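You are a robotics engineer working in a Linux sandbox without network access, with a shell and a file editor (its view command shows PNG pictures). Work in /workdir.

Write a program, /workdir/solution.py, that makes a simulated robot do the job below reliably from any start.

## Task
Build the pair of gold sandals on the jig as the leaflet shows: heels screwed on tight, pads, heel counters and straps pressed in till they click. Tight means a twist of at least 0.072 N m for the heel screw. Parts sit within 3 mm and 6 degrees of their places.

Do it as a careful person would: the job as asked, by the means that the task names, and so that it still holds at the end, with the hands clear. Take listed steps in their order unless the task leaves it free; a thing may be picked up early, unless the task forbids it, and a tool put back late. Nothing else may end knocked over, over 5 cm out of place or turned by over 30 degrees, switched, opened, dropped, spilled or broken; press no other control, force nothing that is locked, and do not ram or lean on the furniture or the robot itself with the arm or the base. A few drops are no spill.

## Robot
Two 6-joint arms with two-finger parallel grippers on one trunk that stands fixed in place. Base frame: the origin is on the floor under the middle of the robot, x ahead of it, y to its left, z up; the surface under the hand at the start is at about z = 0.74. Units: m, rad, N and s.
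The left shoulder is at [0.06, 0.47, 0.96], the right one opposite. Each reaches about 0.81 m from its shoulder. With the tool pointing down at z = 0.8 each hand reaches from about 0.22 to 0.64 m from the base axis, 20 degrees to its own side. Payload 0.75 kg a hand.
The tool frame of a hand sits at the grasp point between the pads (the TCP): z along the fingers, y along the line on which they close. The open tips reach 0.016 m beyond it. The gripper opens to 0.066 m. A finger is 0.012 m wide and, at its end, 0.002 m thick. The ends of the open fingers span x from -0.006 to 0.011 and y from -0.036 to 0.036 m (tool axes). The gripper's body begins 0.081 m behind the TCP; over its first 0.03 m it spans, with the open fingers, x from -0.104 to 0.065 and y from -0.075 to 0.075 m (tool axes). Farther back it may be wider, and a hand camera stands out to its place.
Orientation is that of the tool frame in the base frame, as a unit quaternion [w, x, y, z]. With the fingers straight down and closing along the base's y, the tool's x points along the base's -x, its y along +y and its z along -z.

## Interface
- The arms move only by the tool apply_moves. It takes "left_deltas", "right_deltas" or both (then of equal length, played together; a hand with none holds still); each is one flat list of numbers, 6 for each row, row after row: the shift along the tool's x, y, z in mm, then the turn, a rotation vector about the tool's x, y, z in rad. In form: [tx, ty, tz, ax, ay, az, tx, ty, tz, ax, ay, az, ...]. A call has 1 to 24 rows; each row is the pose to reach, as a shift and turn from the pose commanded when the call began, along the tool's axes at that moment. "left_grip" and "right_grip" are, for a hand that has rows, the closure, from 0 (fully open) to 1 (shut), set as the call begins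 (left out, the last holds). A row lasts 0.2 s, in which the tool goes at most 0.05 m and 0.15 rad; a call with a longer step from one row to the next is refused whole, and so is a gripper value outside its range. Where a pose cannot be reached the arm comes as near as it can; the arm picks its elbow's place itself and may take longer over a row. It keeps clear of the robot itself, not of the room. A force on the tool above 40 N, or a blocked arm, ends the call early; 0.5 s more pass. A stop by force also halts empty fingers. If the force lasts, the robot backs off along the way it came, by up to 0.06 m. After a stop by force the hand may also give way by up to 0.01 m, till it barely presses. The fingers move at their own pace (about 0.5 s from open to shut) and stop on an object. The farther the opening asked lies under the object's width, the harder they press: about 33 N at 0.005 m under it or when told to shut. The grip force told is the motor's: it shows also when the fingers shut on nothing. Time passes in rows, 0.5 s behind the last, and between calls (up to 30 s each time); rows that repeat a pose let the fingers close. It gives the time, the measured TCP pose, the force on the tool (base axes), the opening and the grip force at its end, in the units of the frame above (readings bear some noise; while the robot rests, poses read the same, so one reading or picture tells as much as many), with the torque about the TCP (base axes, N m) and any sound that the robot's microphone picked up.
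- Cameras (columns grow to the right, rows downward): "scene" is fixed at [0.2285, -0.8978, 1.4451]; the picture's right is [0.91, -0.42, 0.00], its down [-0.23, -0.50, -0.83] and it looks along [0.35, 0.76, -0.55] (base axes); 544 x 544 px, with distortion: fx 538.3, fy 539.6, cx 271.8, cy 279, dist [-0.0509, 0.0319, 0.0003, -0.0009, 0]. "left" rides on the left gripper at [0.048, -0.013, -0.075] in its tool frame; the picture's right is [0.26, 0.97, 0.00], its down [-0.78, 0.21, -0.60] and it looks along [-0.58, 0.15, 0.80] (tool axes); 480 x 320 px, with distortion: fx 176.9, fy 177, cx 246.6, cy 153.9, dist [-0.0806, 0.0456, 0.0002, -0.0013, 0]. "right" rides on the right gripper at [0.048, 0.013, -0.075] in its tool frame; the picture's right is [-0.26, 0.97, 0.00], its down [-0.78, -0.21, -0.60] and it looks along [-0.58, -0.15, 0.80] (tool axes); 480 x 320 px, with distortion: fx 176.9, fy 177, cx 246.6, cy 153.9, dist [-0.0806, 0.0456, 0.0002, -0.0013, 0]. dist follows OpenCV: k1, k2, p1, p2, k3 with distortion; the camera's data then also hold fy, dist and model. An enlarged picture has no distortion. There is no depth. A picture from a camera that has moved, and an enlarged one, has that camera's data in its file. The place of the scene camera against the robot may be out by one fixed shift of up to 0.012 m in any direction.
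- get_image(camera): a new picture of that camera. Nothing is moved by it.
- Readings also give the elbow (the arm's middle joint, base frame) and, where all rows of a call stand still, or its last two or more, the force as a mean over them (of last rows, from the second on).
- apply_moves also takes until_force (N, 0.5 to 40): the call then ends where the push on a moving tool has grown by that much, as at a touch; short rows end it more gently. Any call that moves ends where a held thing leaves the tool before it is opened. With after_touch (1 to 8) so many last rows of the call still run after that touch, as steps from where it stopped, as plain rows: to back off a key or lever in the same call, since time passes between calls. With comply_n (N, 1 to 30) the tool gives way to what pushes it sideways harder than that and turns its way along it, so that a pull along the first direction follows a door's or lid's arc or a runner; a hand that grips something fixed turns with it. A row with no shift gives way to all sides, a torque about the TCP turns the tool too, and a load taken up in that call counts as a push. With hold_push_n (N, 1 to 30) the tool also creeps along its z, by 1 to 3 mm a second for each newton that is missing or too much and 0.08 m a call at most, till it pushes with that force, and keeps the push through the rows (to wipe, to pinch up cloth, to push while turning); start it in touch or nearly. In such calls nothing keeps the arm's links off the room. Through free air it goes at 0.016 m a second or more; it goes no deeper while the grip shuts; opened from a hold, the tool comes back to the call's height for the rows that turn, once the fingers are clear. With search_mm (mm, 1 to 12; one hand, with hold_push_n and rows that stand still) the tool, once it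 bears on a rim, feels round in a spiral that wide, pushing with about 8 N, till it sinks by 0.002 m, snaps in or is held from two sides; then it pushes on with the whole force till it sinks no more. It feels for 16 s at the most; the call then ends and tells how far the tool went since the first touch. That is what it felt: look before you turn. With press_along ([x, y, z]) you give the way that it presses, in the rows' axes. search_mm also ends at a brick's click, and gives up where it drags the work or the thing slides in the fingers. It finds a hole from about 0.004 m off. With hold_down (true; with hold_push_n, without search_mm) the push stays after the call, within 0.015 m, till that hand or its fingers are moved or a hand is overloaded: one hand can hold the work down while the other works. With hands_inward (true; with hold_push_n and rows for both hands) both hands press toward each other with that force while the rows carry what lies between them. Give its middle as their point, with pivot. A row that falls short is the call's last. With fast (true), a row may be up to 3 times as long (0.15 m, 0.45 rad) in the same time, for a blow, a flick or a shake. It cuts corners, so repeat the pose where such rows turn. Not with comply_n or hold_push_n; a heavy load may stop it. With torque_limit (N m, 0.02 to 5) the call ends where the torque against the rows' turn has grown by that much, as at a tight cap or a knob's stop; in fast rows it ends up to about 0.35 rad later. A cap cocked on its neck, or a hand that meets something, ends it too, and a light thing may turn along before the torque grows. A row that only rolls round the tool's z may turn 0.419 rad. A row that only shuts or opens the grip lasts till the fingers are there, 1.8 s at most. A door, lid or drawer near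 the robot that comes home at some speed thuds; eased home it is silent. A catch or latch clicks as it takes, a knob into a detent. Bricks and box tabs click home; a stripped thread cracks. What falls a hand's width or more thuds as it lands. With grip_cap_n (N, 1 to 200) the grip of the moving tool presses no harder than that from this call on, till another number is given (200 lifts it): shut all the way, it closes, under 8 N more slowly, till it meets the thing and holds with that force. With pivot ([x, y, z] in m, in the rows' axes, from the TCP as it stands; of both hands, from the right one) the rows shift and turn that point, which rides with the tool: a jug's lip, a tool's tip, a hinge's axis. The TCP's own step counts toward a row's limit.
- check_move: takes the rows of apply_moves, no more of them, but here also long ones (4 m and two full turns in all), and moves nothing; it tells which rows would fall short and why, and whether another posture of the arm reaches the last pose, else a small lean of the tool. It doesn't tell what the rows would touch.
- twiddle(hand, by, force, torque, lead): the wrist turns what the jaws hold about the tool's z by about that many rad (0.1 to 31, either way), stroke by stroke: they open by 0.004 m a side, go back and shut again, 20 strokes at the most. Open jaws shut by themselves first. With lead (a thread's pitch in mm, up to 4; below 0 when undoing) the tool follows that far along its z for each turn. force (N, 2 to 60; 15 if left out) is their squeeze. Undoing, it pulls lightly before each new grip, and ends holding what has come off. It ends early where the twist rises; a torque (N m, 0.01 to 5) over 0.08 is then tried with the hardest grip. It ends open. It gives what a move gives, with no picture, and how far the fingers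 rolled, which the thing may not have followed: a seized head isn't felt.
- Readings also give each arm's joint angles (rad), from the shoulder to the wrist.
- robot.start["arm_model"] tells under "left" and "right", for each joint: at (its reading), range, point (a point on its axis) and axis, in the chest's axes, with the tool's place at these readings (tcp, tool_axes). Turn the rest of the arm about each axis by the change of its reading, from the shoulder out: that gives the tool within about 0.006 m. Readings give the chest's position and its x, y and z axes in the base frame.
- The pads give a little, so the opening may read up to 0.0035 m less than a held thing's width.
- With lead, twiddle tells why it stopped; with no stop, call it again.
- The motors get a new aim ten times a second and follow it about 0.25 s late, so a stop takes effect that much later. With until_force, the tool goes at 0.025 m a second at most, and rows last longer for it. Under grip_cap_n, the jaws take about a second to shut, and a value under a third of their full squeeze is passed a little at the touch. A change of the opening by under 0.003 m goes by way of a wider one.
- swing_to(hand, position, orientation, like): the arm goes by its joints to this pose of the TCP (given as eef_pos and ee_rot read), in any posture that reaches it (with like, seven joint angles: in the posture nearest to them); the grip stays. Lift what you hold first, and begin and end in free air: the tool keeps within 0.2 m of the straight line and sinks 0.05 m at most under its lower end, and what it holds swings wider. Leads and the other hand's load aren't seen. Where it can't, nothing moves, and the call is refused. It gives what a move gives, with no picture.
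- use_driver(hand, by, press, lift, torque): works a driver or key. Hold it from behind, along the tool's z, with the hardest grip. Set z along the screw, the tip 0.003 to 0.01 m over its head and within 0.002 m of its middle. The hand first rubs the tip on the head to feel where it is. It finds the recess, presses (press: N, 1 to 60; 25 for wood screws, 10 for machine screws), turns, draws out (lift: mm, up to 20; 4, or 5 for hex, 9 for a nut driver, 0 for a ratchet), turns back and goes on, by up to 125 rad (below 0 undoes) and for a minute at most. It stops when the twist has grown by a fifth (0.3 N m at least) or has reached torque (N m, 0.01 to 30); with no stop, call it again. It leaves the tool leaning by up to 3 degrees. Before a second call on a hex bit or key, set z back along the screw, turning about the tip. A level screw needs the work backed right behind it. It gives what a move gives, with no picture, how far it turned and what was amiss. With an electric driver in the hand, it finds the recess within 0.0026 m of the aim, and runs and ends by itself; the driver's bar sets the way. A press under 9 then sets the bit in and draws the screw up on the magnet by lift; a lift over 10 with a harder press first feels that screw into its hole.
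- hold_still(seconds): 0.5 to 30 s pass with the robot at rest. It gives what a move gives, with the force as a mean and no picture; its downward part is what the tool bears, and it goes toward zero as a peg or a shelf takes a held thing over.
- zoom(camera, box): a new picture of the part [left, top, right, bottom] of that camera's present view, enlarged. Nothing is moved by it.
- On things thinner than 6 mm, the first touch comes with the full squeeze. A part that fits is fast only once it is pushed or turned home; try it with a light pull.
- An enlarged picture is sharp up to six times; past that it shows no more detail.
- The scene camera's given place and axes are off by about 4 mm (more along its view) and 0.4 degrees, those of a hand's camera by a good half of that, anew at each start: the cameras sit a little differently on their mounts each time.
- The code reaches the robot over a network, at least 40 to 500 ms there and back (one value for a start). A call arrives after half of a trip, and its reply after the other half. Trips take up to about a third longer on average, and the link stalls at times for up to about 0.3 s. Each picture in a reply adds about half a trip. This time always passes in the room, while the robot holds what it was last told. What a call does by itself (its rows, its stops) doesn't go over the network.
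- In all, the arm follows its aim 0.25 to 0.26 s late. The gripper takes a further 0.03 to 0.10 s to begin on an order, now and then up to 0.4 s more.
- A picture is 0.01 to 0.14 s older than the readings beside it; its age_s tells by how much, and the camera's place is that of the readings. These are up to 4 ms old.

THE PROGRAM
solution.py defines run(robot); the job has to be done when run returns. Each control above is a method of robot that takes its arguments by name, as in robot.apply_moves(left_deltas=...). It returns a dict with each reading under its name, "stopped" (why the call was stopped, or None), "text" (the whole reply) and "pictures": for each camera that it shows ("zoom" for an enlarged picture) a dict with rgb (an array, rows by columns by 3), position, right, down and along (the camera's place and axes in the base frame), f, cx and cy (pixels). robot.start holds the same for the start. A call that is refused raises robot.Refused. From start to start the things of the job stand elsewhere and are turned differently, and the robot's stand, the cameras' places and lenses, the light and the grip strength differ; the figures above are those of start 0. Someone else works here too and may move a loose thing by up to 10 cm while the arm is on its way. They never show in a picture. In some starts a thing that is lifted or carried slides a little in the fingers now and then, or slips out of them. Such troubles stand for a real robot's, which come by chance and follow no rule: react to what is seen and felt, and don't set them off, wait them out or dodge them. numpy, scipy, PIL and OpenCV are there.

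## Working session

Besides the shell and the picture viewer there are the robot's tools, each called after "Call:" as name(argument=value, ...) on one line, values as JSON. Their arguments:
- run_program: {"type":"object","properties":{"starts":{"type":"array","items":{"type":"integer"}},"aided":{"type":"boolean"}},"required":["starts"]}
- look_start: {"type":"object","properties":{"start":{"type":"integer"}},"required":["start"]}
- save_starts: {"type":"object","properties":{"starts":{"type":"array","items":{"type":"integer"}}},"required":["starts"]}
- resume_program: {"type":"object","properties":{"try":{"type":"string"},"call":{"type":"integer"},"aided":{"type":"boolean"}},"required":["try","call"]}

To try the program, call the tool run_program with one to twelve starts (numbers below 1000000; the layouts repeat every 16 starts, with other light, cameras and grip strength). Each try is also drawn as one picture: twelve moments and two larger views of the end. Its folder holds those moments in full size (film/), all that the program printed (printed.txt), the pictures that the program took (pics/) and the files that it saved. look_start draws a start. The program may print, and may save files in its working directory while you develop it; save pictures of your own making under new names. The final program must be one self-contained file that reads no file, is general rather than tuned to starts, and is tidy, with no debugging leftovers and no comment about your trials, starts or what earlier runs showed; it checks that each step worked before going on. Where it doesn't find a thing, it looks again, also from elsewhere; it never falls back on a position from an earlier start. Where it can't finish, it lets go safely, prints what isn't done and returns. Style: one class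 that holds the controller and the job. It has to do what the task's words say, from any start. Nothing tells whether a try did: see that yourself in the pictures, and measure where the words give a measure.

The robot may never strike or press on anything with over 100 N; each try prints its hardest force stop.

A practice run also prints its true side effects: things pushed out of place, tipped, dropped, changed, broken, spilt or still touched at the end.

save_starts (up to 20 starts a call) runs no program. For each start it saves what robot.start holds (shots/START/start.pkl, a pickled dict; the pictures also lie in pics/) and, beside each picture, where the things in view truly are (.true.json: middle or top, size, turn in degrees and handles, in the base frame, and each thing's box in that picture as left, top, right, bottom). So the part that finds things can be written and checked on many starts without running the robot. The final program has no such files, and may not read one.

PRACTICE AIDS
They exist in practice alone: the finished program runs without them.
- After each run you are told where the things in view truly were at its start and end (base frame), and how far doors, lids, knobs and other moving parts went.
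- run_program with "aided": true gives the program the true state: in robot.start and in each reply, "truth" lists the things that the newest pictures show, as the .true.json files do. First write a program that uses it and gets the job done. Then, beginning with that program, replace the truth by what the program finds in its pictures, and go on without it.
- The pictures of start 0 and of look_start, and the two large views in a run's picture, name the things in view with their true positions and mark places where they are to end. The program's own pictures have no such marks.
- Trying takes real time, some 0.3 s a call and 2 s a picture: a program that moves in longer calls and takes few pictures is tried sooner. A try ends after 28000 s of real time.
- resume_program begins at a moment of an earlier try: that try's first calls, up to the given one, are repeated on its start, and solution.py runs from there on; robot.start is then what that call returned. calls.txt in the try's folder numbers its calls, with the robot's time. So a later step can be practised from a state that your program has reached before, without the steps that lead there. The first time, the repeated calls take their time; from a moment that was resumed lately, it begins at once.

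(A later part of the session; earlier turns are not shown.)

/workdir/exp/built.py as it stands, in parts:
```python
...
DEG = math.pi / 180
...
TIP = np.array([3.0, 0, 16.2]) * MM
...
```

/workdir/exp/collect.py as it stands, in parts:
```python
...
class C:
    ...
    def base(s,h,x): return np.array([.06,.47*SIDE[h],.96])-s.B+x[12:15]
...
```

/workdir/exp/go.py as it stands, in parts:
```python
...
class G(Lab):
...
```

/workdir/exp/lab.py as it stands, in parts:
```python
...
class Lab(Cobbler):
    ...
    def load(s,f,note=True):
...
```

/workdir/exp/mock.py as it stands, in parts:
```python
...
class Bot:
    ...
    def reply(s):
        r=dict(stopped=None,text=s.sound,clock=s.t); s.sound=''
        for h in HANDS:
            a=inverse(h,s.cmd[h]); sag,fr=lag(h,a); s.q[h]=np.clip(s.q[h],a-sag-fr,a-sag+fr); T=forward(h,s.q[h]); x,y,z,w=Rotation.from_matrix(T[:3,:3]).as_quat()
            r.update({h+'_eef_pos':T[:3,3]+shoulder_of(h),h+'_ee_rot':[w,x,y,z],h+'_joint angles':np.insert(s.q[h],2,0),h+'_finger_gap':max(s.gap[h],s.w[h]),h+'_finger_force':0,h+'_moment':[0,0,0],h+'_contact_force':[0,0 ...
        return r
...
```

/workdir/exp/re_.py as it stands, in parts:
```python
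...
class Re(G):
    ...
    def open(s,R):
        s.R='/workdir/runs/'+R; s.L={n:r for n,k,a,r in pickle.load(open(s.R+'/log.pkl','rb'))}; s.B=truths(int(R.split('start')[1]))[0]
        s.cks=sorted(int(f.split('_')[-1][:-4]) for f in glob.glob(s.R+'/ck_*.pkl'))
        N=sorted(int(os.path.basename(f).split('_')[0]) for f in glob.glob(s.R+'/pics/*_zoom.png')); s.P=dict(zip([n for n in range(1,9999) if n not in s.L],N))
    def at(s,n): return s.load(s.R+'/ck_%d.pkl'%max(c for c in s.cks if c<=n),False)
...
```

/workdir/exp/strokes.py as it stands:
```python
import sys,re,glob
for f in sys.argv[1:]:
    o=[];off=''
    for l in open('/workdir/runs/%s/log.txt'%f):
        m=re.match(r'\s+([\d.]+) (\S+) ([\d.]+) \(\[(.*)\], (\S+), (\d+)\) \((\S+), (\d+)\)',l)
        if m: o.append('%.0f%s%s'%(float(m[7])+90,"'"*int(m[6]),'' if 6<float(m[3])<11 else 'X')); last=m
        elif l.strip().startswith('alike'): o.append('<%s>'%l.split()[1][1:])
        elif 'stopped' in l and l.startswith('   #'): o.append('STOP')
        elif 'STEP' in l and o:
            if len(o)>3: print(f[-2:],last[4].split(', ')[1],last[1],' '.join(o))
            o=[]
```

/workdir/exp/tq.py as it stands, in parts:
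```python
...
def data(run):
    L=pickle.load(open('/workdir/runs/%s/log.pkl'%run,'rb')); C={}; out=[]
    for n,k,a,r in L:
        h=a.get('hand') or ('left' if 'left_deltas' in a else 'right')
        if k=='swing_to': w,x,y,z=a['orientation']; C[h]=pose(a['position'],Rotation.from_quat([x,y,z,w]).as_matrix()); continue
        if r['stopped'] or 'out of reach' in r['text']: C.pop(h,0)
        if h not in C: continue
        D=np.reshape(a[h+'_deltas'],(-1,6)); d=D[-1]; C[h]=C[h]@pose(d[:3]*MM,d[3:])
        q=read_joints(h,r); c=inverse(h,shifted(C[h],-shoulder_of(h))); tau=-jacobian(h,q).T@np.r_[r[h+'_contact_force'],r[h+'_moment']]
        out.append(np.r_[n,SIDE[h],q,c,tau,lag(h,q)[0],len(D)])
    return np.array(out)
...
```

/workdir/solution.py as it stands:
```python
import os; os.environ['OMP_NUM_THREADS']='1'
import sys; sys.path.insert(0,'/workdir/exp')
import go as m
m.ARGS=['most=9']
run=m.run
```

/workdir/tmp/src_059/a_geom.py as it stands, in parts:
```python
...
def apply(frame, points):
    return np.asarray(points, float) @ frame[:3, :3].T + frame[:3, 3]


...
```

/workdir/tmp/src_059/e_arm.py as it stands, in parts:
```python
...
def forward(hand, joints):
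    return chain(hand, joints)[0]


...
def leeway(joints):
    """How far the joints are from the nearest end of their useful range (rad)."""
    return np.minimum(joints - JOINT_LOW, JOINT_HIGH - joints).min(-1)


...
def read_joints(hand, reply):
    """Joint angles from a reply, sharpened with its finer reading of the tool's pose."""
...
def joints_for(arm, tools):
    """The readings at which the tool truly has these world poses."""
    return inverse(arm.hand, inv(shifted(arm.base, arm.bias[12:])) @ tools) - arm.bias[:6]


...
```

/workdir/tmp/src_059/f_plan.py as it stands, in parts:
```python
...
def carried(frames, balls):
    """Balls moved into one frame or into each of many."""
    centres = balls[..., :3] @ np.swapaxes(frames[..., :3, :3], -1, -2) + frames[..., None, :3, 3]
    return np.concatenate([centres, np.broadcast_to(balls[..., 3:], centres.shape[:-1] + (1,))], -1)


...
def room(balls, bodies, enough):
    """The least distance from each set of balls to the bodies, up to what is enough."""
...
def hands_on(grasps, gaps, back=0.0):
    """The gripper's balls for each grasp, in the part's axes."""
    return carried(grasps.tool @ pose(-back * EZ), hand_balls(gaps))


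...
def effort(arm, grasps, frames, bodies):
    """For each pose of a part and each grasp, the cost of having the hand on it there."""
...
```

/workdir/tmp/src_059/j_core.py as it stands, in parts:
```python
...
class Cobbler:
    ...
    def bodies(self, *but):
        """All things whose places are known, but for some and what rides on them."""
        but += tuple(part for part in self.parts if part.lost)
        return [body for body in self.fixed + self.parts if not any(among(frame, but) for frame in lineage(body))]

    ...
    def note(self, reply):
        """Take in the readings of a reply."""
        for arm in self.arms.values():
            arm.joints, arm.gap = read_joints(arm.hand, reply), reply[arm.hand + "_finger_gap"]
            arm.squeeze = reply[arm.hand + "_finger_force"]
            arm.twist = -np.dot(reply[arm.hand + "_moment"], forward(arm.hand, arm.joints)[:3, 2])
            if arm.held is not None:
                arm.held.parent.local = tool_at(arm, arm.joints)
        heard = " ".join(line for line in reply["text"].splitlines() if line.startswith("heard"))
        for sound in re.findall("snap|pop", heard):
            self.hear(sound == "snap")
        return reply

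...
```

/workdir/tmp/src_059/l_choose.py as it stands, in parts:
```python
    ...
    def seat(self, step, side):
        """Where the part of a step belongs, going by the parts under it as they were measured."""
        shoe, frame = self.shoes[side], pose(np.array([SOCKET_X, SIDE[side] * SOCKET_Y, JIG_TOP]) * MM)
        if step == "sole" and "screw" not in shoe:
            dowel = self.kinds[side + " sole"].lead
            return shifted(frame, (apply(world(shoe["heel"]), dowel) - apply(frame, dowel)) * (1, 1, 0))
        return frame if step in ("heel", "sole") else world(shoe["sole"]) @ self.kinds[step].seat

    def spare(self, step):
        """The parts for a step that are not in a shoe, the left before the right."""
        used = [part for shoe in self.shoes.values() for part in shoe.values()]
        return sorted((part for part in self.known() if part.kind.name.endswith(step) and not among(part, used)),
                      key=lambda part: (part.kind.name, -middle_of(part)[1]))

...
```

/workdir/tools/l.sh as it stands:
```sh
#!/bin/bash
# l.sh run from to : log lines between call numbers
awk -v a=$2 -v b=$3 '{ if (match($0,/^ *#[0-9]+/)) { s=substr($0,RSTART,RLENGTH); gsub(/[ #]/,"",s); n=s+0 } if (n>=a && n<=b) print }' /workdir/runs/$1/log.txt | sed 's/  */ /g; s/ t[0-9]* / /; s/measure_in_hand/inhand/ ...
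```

```bash
cd /workdir/exp; cat > bw.py <<'EOF'
from re_ import *
np.set_printoptions(precision=2,suppress=True)
def table(r,p,side,step,n=7):
    g=p.kind.grasps; G=r.seat(step,side); R=[]
    for a in r.arms.values():
        for F in G@p.kind.turns[:2]:
            T=F@g.tool; q=joints_for(a,T); ok=np.flatnonzero(leeway(q)>-.04)
            if not len(ok): continue
            cl=np.min([room(b+(0,0,0,.15)*b,r.bodies(p),.006) for b in [carried(F,hands_on(g[ok],g.opening[ok],back)) for back in (0,.015,.04)]],0)
            e=effort(a,g[ok],F[None],r.bodies(p))[0]
            R+=[(e[i]+g.cost[k],a.hand[0],g.width[k]*1e3,g.cost[k],cl[i]*1e3,q[k,1:5],T[k,:3,2],(apply(T[k],TIP)-G[:3,3])*1e3) for i,k in enumerate(ok)]
    R.sort(key=lambda x:x[0])
    for x in R[:2*n:2]: print('%.1f %s w%.1f own %.1f clear %.1f'%x[:5],*x[5:])
    print('-- reach ok'); R=[x for x in R if x[5][0]<1.2 and x[5][1]>.45]; R.sort(key=lambda x:-x[4])
    for x in R[:2*n:2]: print('%.1f %s w%.1f own %.1f clear %.1f'%x[:5],*x[5:])
if __name__=='__main__':
    r=Re(sys.argv[1]); r.at(int(sys.argv[2])); print([(a.base[:3,3]+a.bias[12:])*1e3 for a in r.arms.values()]); table(r,r.spare('bow')[0],sys.argv[3],'bow')
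EOF
python bw.py 059_start47 1668 left; grep -h "plan bow" ../runs/059_start{48,53,56,59}/log.txt | cut -d' ' -f5- | uniq | tr '\n' ';' | sed 's/plan bow//g'
```

```text
[array([-475.21,  532.32,  218.71]), array([-471.61, -413.27,  218.35])]
9.9 l w11.7 own 1.1 clear 3.9 [1.24 0.69 1.04 0.65] [ 0.27 -0.79 -0.54] [ 1.19 20.29 12.39]
10.7 l w10.8 own 1.4 clear -0.4 [1.14 0.91 1.17 0.4 ] [ 0.42 -0.73 -0.54] [ 1.8  22.19  9.04]
10.8 l w10.0 own 1.5 clear -0.2 [1.16 0.88 1.14 0.44] [ 0.39 -0.74 -0.55] [ 1.71 23.19  4.98]
10.8 l w10.8 own 1.4 clear -0.2 [1.16 0.77 0.54 0.5 ] [ 0.39 -0.61 -0.69] [ 1.68 22.68  8.44]
10.8 l w10.8 own 1.4 clear -0.2 [1.17 0.73 0.52 0.52] [ 0.39 -0.61 -0.69] [ 1.68 22.68  8.44]
11.2 l w10.0 own 1.5 clear -0.3 [1.19 0.71 0.57 0.57] [ 0.35 -0.62 -0.7 ] [ 1.53 23.65  4.37]
11.3 l w10.0 own 1.5 clear -0.2 [1.21 0.67 0.55 0.59] [ 0.35 -0.62 -0.7 ] [ 1.53 23.65  4.37]
-- reach ok
10.8 l w10.0 own 1.5 clear -0.2 [1.16 0.88 1.14 0.44] [ 0.39 -0.74 -0.55] [ 1.71 23.19  4.98]
10.8 l w10.8 own 1.4 clear -0.2 [1.17 0.73 0.52 0.52] [ 0.39 -0.61 -0.69] [ 1.68 22.68  8.44]
10.8 l w10.8 own 1.4 clear -0.2 [1.16 0.77 0.54 0.5 ] [ 0.39 -0.61 -0.69] [ 1.68 22.68  8.44]
11.2 l w10.0 own 1.5 clear -0.3 [1.19 0.71 0.57 0.57] [ 0.35 -0.62 -0.7 ] [ 1.53 23.65  4.37]
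10.7 l w10.8 own 1.4 clear -0.4 [1.14 0.91 1.17 0.4 ] [ 0.42 -0.73 -0.54] [ 1.8  22.19  9.04]
inf l w11.5 own 1.4 clear -1.9 [1.15 0.78 0.5  0.47] [ 0.42 -0.6  -0.68] [ 1.79 21.07 11.83]
inf l w11.5 own 1.4 clear -1.9 [1.13 0.93 1.2  0.37] [ 0.43 -0.73 -0.53] [ 1.84 20.56 12.42]
 6.9 l5/t109>r11/t34; 10.6 r13/t79>l11/t34>r11/t45; 8.3 r13/t79>l11/t45; 5.5 l5/t109>r11/t34; 8.3 r13/t79>l11/t45; 5.9 r12/t93>l11/t45; 5.5 l5/t109>r11/t34; 4.0 l4/t109>r11/t34; 7.0 l11/t45>r12/t35; 1.3 r56/t23; 3.5 r12/t35; 5.6 l11/t34>r11/t45; 7.0 l11/t45>r12/t35; 5.8 l10/t48>r12/t35; 1.3 r56/t23; 2.8 l11/t45; 9.3 r5/t109>l11/t56>r11/t34; 7.2 r5/t109>l11/t45; 4.7 l11/t34>r11/t45; 7.2 r5/t109>l11/t45; 5.1 r4/t110>l11/t45; 4.7 l11/t34>r11/t45; 3.9 l11/t34>r11/t45; 6.7 l5/t69>r12/t35; 1.0 r56/t34; 6.8 r11/t34>l11/t45; 4.8 l13/t90>r56/t23; 6.7 l5/t69>r12/t35; 5.8 l6/t66>r12/t35; 1.0 r56/t34;
```

```bash
cd /workdir; tools/l.sh 059_start59 1095 1262 170 | grep -v "close_in\|over \|inhand\|meas gauge" | sed 's/creep \([0-9]*\) .*(\([^(]*\)(\([^(]*\)$/creep \1 ..(\2(\3/' | head -90
```

```text
#1096 meas find_head 2 0.86 [0.1 -0. -0.6 0. -0. -0.4]
 alike 0.76
#1101 sits screw right [-0.1 -1.3 -5.8 0.3 0.2 -0. ] False ([-75, -56, 64], 145.0, 0)
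#1110 STEP pad ['left', 'right']
#1110 plan pad 1.4 l29/t11
#1110 plan pad 0.9 r29/t0
#1110 plan pad 1.4 l29/t11
#1117 pinch left pad gap 27.6 of 29.0 33.1 [0.3 0. -0.4]
 #1140 apply_moves: heard: snap
#1140 creep 13 ..(0.5 -0.1 2.3|1)(0.4 -0.0 0.7|2)
#1141 push 3.5 [0. 0.1 -0.3] [3.9, -7.3, 8.2]
 #1142 apply_moves: heard: pop
#1146 sits pad left [0.6 -1. 0.1 -0.2 0.2 -0. ] False ([-75, 54, 74], -105.0, 0)
#1146 STEP pad ['left', 'right']
 #1152 apply_moves: heard: snap
#1152 creep 3 ..(-0.3 -0.1 3.2|2)(-0.3 0.1 2.9|6)
#1153 push 3.5 [-0. 0.7 -0.3] [0.3, 1.2, 11.0]
 #1155 apply_moves: heard: pop
#1159 sits pad left [0.2 -0.2 0. -0.4 0.5 0. ] False ([-75, 55, 74], -105.0, 0)
Mishap: the pad has not clicked in
#1159 MISHAP ['advance', 'advance', 'press']
#1168 STEP pad ['left', 'right']
 #1174 apply_moves: heard: snap
#1174 creep 3 ..(-0.3 1.2 2.9|1)(0.0 0.8 2.9|5)
#1175 push 3.5 [0.1 0.4 -0.3] [-0.4, 1.6, 6.7]
 #1177 apply_moves: heard: pop
#1181 sits pad left [-0. -0.3 0.1 -0. 0.2 0. ] False ([-75, 55, 74], -105.0, 0)
Mishap: the pad has not clicked in
#1181 MISHAP ['advance', 'advance', 'press']
#1190 STEP pad ['left', 'right']
 #1197 apply_moves: heard: snap
#1197 creep 3 ..(-0.2 0.6 2.4|1)(0.1 0.4 2.4|3)
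#1198 push 3.5 [-0.4 0.2 0. ] [3.7, -2.7, 6.8]
 #1200 apply_moves: heard: pop
#1204 sits pad left [0.1 -0.2 -0.2 -0.8 0.3 0. ] False ([-76, 55, 74], -105.0, 0)
Mishap: the pad has not clicked in
#1204 MISHAP ['advance', 'advance', 'press']
#1215 STEP pad ['left', 'right']
 #1223 apply_moves: heard: snap
#1223 creep 4 ..(0.5 -0.6 1.9|1)(0.4 -0.5 0.9|4)
#1224 push 3.5 [-0.1 -0.1 -0.1] [4.5, 5.7, 8.4]
 #1226 apply_moves: heard: pop
#1230 sits pad left [-0.5 -0.7 0.1 -0.1 0.4 -0. ] False ([-76, 55, 74], -105.0, 0)
Mishap: the pad has not clicked in
#1230 MISHAP ['advance', 'advance', 'press']
#1241 STEP pad ['left', 'right']
 #1250 apply_moves: heard: snap
#1250 creep 6 ..(-0.1 -1.1 0.8|2)(0.6 -0.1 0.7|10)
#1251 push 3.5 [0.1 -0.1 -0. ] [-3.0, -2.4, 6.8]
#1255 STEP pad ['right']
#1255 plan pad 0.9 r29/t0
#1262 pinch right pad gap 27.8 of 29.0 33.0 [0.6 -1.1 -0.8]
```

```bash
cd /workdir; cat > exp/pops.py <<'EOF'
from lab import *
import glob
np.set_printoptions(precision=1,suppress=True)
for R in sorted(glob.glob('/workdir/runs/05[5-9]_*')+glob.glob('/workdir/runs/06*')):
    if not os.path.exists(R+'/log.txt') or not os.path.exists(R+'/log.pkl') or sys.argv[2:] and sys.argv[2] not in R: continue
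    L=pickle.load(open(R+'/log.pkl','rb')); S=[(int(l.split()[0][1:]),l.split()[3]) for l in open(R+'/log.txt') if ' STEP ' in l]
    for i,(n,k,a,r) in enumerate(L):
        if 'snap' in r['text']:
            st=[x for m,x in S if m<n][-1]; h='left' if 'left_deltas' in a else 'right'; pop=[j for j in range(6) if i+j<len(L) and 'pop' in L[i+j][3]['text']]
            if st!=sys.argv[1] and not pop: continue
            T=[forward(h,read_joints(h,x[3])) for x in L[i:i+5]]; q=read_joints(h,r)
            print(R[-10:].replace('start',''),n,st,h[0],'gap%.0f lean%.0f j3 %.1f'%(r[h+'_finger_gap']*1e3,np.arccos(-T[0][2,2])/DEG,q[2]),'POP%s'%pop if pop else '      ',*[np.round(L[i+j][3][h+'_contact_force']).astype(int) for j in (1,2,3)],(apply(T[3],TIP)-apply(T[2],TIP))*1e3)
EOF
cd exp; python pops.py pad | sed 's/  */ /g; s/\[ /[/g'
```

```text
58_28 1174 pad l gap28 lean2 j3 1.3 [0 1 6] [0 1 4] [5 -5 0] [0.5 -0.5 15.4]
58_28 1216 pad r gap28 lean10 j3 1.1 [-1 -3 4] [-2 -1 4] [0 -1 -1] [-1.6 -2.9 16.8]
58_30 1130 pad l gap28 lean6 j3 1.2 [1 -2 8] [1 -2 8] [5 -6 1] [0.8 -1.2 17.1]
58_30 1170 pad r gap28 lean2 j3 1.7 [2 2 4] [2 2 6] [2 2 0] [0.3 1.6 17.5]
58_33 1317 pad l gap28 lean6 j3 1.3 POP[1] [-1 1 4] [0 1 6] [-2 2 -1] [0.6 -0.6 16.1]
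58_33 1330 pad l gap2 lean6 j3 1.2 [0 2 7] [-2 2 7] [0 0 -1] [0.1 -1.5 16.8]
58_33 1412 pad r gap28 lean12 j3 1.5 [4 5 12] [-1 -1 -1] [1 1 0] [-0.6 -4.3 16. ]
58_39 1248 pad l gap28 lean11 j3 0.9 [-1 0 7] [4 -9 4] [-4 7 -2] [-1.3 1.9 16.1]
58_39 1320 pad r gap28 lean4 j3 1.7 [0 -1 6] [0 -1 2] [1 2 0] [2.3 1. 17.9]
58_41 1346 pad l gap28 lean0 j3 0.9 [-5 7 2] [2 -4 1] [2 -5 0] [0.5 -0.8 16.4]
58_41 1385 pad r gap28 lean4 j3 1.5 [1 1 10] [0 -1 2] [-1 0 -1] [0.2 0.5 17. ]
58_43 1235 pad l gap28 lean12 j3 1.0 [-2 4 7] [4 -2 9] [0 -1 0] [-2.5 1.6 16.2]
58_43 1271 pad r gap28 lean2 j3 1.4 [4 2 9] [3 2 -1] [-1 -1 -1] [0.2 3. 16.5]
59_47 1118 pad l gap28 lean15 j3 0.8 POP[2] [1 0 8] [-7 10 1] [-6 8 -2] [-1.6 2. 17.4]
59_47 1132 pad l gap3 lean27 j3 1.0 [6 -4 10] [5 -4 8] [-5 6 -2] [-6.5 2.1 14.6]
59_47 1175 pad r gap28 lean7 j3 1.2 [-1 -2 9] [5 4 10] [4 4 0] [-1.3 1.4 16.2]
59_48 1240 pad l gap28 lean11 j3 1.0 POP[1] [4 -5 11] [-2 4 0] [3 -6 0] [-0.5 2.5 17. ]
59_48 1259 pad r gap2 lean17 j3 1.1 POP[3] [3 4 9] [4 5 7] [0 0 -1] [-5.4 -2.1 11.9]
59_48 1288 pad r gap3 lean17 j3 1.2 [0 0 6] [0 -1 5] [0 0 0] [-3.9 -2.1 14. ]
59_48 1327 pad r gap28 lean4 j3 1.4 [1 3 9] [-1 4 9] [-3 -2 -1] [1.5 -1.8 16.3]
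59_49 1209 pad l gap28 lean5 j3 1.3 [1 -1 7] [1 -1 8] [1 0 0] [0.2 -1.3 17.4]
59_49 1257 pad r gap28 lean6 j3 1.3 POP[1] [2 2 10] [0 1 1] [4 6 0] [3. -0.2 16.9]
59_49 1259 pad r gap42 lean6 j3 1.3 [4 6 0] [1 0 -2] [0 0 -1] [0.2 0.1 0.8]
59_50 1159 pad l gap28 lean3 j3 0.9 [0 3 6] [1 0 0] [4 -7 0] [0.2 -0.8 17.7]
59_50 1195 pad r gap28 lean3 j3 1.5 [0 -2 9] [0 -1 2] [-2 -1 0] [-0.4 1.4 17.9]
59_52 1164 pad l gap28 lean12 j3 0.9 POP[2] [4 -6 10] [2 -2 7] [-1 1 0] [-1.2 3.4 15.6]
59_52 1180 pad r gap2 lean3 j3 1.2 [1 0 9] [2 2 8] [2 0 0] [-0.5 -0.2 16.3]
59_52 1218 pad r gap28 lean2 j3 1.7 [2 2 5] [2 1 9] [0 -1 -1] [-0.6 -0.7 15.9]
59_53 1162 pad l gap28 lean34 j3 1.0 [1 -1 7] [-3 4 0] [3 -4 0] [-4.6 5. 15.9]
59_53 1199 pad r gap28 lean3 j3 1.4 POP[2] [-1 -2 7] [-3 0 3] [2 1 0] [0.9 1.8 17.7]
59_53 1213 pad r gap2 lean2 j3 1.3 [-1 -1 6] [-1 0 6] [-1 1 0] [-0.3 -0.5 15.2]
59_56 1110 pad l gap27 lean12 j3 1.0 POP[2] [4 -3 5] [0 2 0] [-4 6 -2] [-1.9 1.2 18. ]
59_56 1124 pad l gap1 lean14 j3 1.1 [2 -3 8] [3 -3 8] [4 -7 1] [-2. 2. 14.9]
59_56 1166 pad r gap28 lean2 j3 1.4 POP[1] [-2 -1 5] [3 1 3] [4 4 1] [-0.5 1.7 17.7]
59_56 1183 pad r gap2 lean3 j3 1.4 POP[3] [-1 -1 8] [-1 0 7] [3 4 0] [0.6 0.2 16.1]
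59_56 1210 pad r gap1 lean3 j3 1.4 POP[3] [2 1 12] [0 -1 10] [4 3 0] [0.7 0.8 14.1]
59_56 1239 pad r gap1 lean3 j3 1.4 POP[3] [1 2 8] [3 4 9] [-3 -1 -1] [0.9 0.3 15.5]
59_56 1266 pad r gap2 lean3 j3 1.4 [-3 -4 5] [-4 -4 5] [2 2 0] [0.8 0.3 15.5]
59_58 1307 pad l gap28 lean1 j3 1.1 [5 -8 12] [0 2 6] [0 -1 0] [-1.5 -0.4 17.6]
59_58 1344 pad r gap28 lean6 j3 1.7 [1 2 10] [0 0 2] [1 1 0] [1.5 -0.1 16.1]
59_59 1140 pad l gap28 lean11 j3 1.0 POP[2] [4 -7 8] [2 -1 7] [-4 4 -2] [-2.2 3. 15.6]
59_59 1152 pad l gap2 lean13 j3 1.0 POP[3] [0 1 11] [0 2 8] [-3 4 -1] [-7.2 -0.1 14.3]
59_59 1174 pad l gap2 lean14 j3 1.1 POP[3] [0 2 7] [0 1 6] [0 -1 -1] [-5. 1.5 15.8]
59_59 1197 pad l gap2 lean13 j3 1.0 POP[3] [4 -3 7] [4 -5 9] [-3 3 -1] [-6.5 0.1 14.1]
59_59 1223 pad r gap2 lean14 j3 1.0 POP[3] [4 6 8] [4 5 10] [1 2 -1] [-4.9 0.7 14.8]
59_59 1250 pad r gap2 lean7 j3 0.9 [-3 -2 7] [-2 -3 7] [6 8 0] [1. -1.5 16.3]
59_59 1287 pad r gap28 lean1 j3 1.4 [0 -2 8] [2 2 1] [0 -1 -1] [-1. 2.6 16.8]
59_61 1206 pad l gap28 lean4 j3 1.2 [-2 1 6] [-1 2 2] [5 -6 1] [0.1 -2.2 18.7]
59_61 1240 pad r gap28 lean3 j3 1.4 [0 1 4] [-1 -2 2] [-1 -1 -1] [0.3 1.4 16.8]
59_63 1139 pad l gap28 lean26 j3 1.1 [-2 0 7] [-3 0 8] [3 -3 0] [1.4 7.7 14.9]
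59_63 1176 pad r gap28 lean5 j3 1.1 POP[1] [-2 -1 7] [-2 -2 4] [7 6 0] [-0.8 1.1 14.7]
59_63 1178 pad r gap42 lean5 j3 1.2 [7 6 0] [1 1 0] [0 1 -1] [0.4 -0.6 0.5]
```

```bash
cd /workdir; python exp/strokes.py $(cd runs; ls -d 059_*); grep -h "lean\|steady" runs/059_start{47,63,61}/log.txt | tr -s ' \n' ' '; echo; grep -h " over " runs/059_*/log.txt | sed 's/  */ /g; s/\[ /[/g' | awk -F'[][]' '{split($2,a," "); h=sqrt(a[1]^2+a[2]^2); l=sqrt(a[4]^2+a[5]^2); if(h>mh)mh=h; if(l>ml)ml=l; if(a[3]^2>mz^2)mz=a[3]; if(a[6]^2>my^2)my=a[6]; n++} END{print n,mh,mz,ml,my}';  grep -h "meas look_over" runs/059_*/log.txt | awk '{print $5,$6}' | sort -k2 -n | head -8 | tr '\n' ';'
```

```text
47 55 41.2 1' 0 1 1 1 1 1 1' 1 1' <.89> 1 <.98>
47 -56 42.1 1' -2' -1' -1 -1' 0 -1' -1 0 0 <.98> 0' <.65> 0' <.85>
48 -55 41.2 1 1 1X 1 1 -1 0 0 2 1 1 <.95> 1 <.97>
48 55 41.2 0' 1' 1 0' 1'' 1X 1' 1' 0 2 1 <.94> 1 <.97>
49 57 42.1 -3 -3 -3 -3 -2 -2 -2 -3 -3 -3 <.99> -3' <.63> -3' <.99>
49 -55 41.2 0' -2' 0 1' 1 -1 1 -1 -1 -1 <.98> -1 <.92>
50 -56 41.2 0' 1 1' 1 2' 2 2 1 0 0 <.98> 0 <.99>
50 53 42.1 1' 2 1' 2' 1 1 1 1 2 2' <.63> 2 <.99> 2'' <.94>
52 53 42.1 -1 0' 1' 1' 0' 2' 2'' 2' 2 2' <.68> 2 <.97> 2' <.97>
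52 -56 41.2 2 2' 1 1 2' 1 1 1 2 2' <.84> 2 <.92>
53 -56 41.2 2 1 2 1 2 2 1 1 1 1 <.88> 1' <.77>
53 54 41.2 0' 2' 2' 1' 1' 1' 1' 1 1 1 <.94> 1 <.85>
56 53 41.2 0' 2' 1'' 1'' 1' 2 2' 1' 1 1 <.93> 2' <.97>
56 -56 41.2 2 2' 2 2' 2' 1 2' 1 2 3 <.95> 2' <.76>
58 -55 41.2 -1 -2 -3 -3 -3 -3 -2 -1 0 0 <.86> 0 <.96>
58 55 41.2 0 1' 0 1 2 2 1 1 1 1 <.84> 1 <.90>
59 54 41.2 1' 1' 1' 2' 1' 1' 1' 2' 2 2 <.98> 2' <.99>
59 -57 41.2 1 2 1' 1 -1 1 2 1 1 1 <.74> 1'' <.76>
61 -56 41.2 -2 0' 0X 0' 1 2 1 1' 0 0 0 <.98> 0 <.92>
61 57 42.1 -1 -3 -3 -3 -4' -4 -4 -6' -5' -5' <.69> -5' <.72> -5' <.91>
63 54 41.2 -1' 1'' 0' 0' 0 0''' 1 1'' 0' 0 <.89> 0' <.88>
63 -56 41.2 2 2 1 1 2 2 1 2 2 2' <.71> 2 <.96>
 lean 8 #457 t715 steady steadying lean 0 lean 8 lean 0 lean 0 lean 0 
102 2.02485 1.8 1.20416 -1.4
2 0.74;2 0.76;2 0.83;2 0.83;2 0.84;2 0.84;2 0.84;2 0.84;
```

```bash
cd /workdir; wc -l src/*.py; cat tools/ed.py; cat tools/build.py
```

```text
    83 src/a_geom.py
   170 src/b_mesh.py
   193 src/c_models.py
   263 src/d_vision.py
   145 src/e_arm.py
   303 src/f_plan.py
   331 src/g_find.py
   340 src/j_core.py
   259 src/k_see.py
    97 src/l_choose.py
   458 src/m_handle.py
  2642 total
def sub(p,*pairs):
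    import glob
    p=p if '/' in p else glob.glob('/workdir/src/%s_*.py'%p)[0]; t=open(p).read()
    for a,b in zip(pairs[::2],pairs[1::2]):
        if '…' in a:
            x,y=a.split('…'); assert t.count(x)==1,(p,x,t.count(x)); i=t.index(x); j=t.index(y,i+len(x)) if y else len(t); t=t[:i]+b+t[j:]
        else:
            assert t.count(a)==1,(p,a,t.count(a)); t=t.replace(a,b)
    open(p,'w').write(t)
import glob,sys
def text(dev):
    out=''
    for f in sorted(glob.glob('/workdir/src/[a-z]_*.py')):
        body=''.join(l for l in open(f) if '# DEV' not in l or dev and not l.startswith('from')).strip('\n')
        out+=('' if not out else '\n\n' if body.startswith('    ') else '\n\n\n')+body
    return out+'\n'
open('/workdir/exp/built.py','w').write(text(True))
if len(sys.argv)>1:
    open('/workdir/solution.py','w').write(text(False) if sys.argv[1]=='final' else "import os; os.environ['OMP_NUM_THREADS']='1'\nimport sys; sys.path.insert(0,'/workdir/exp')\nimport %s as m\nm.ARGS=%r\nrun=m.run\n"%(sys.argv[1],sys.argv[2:]))
```

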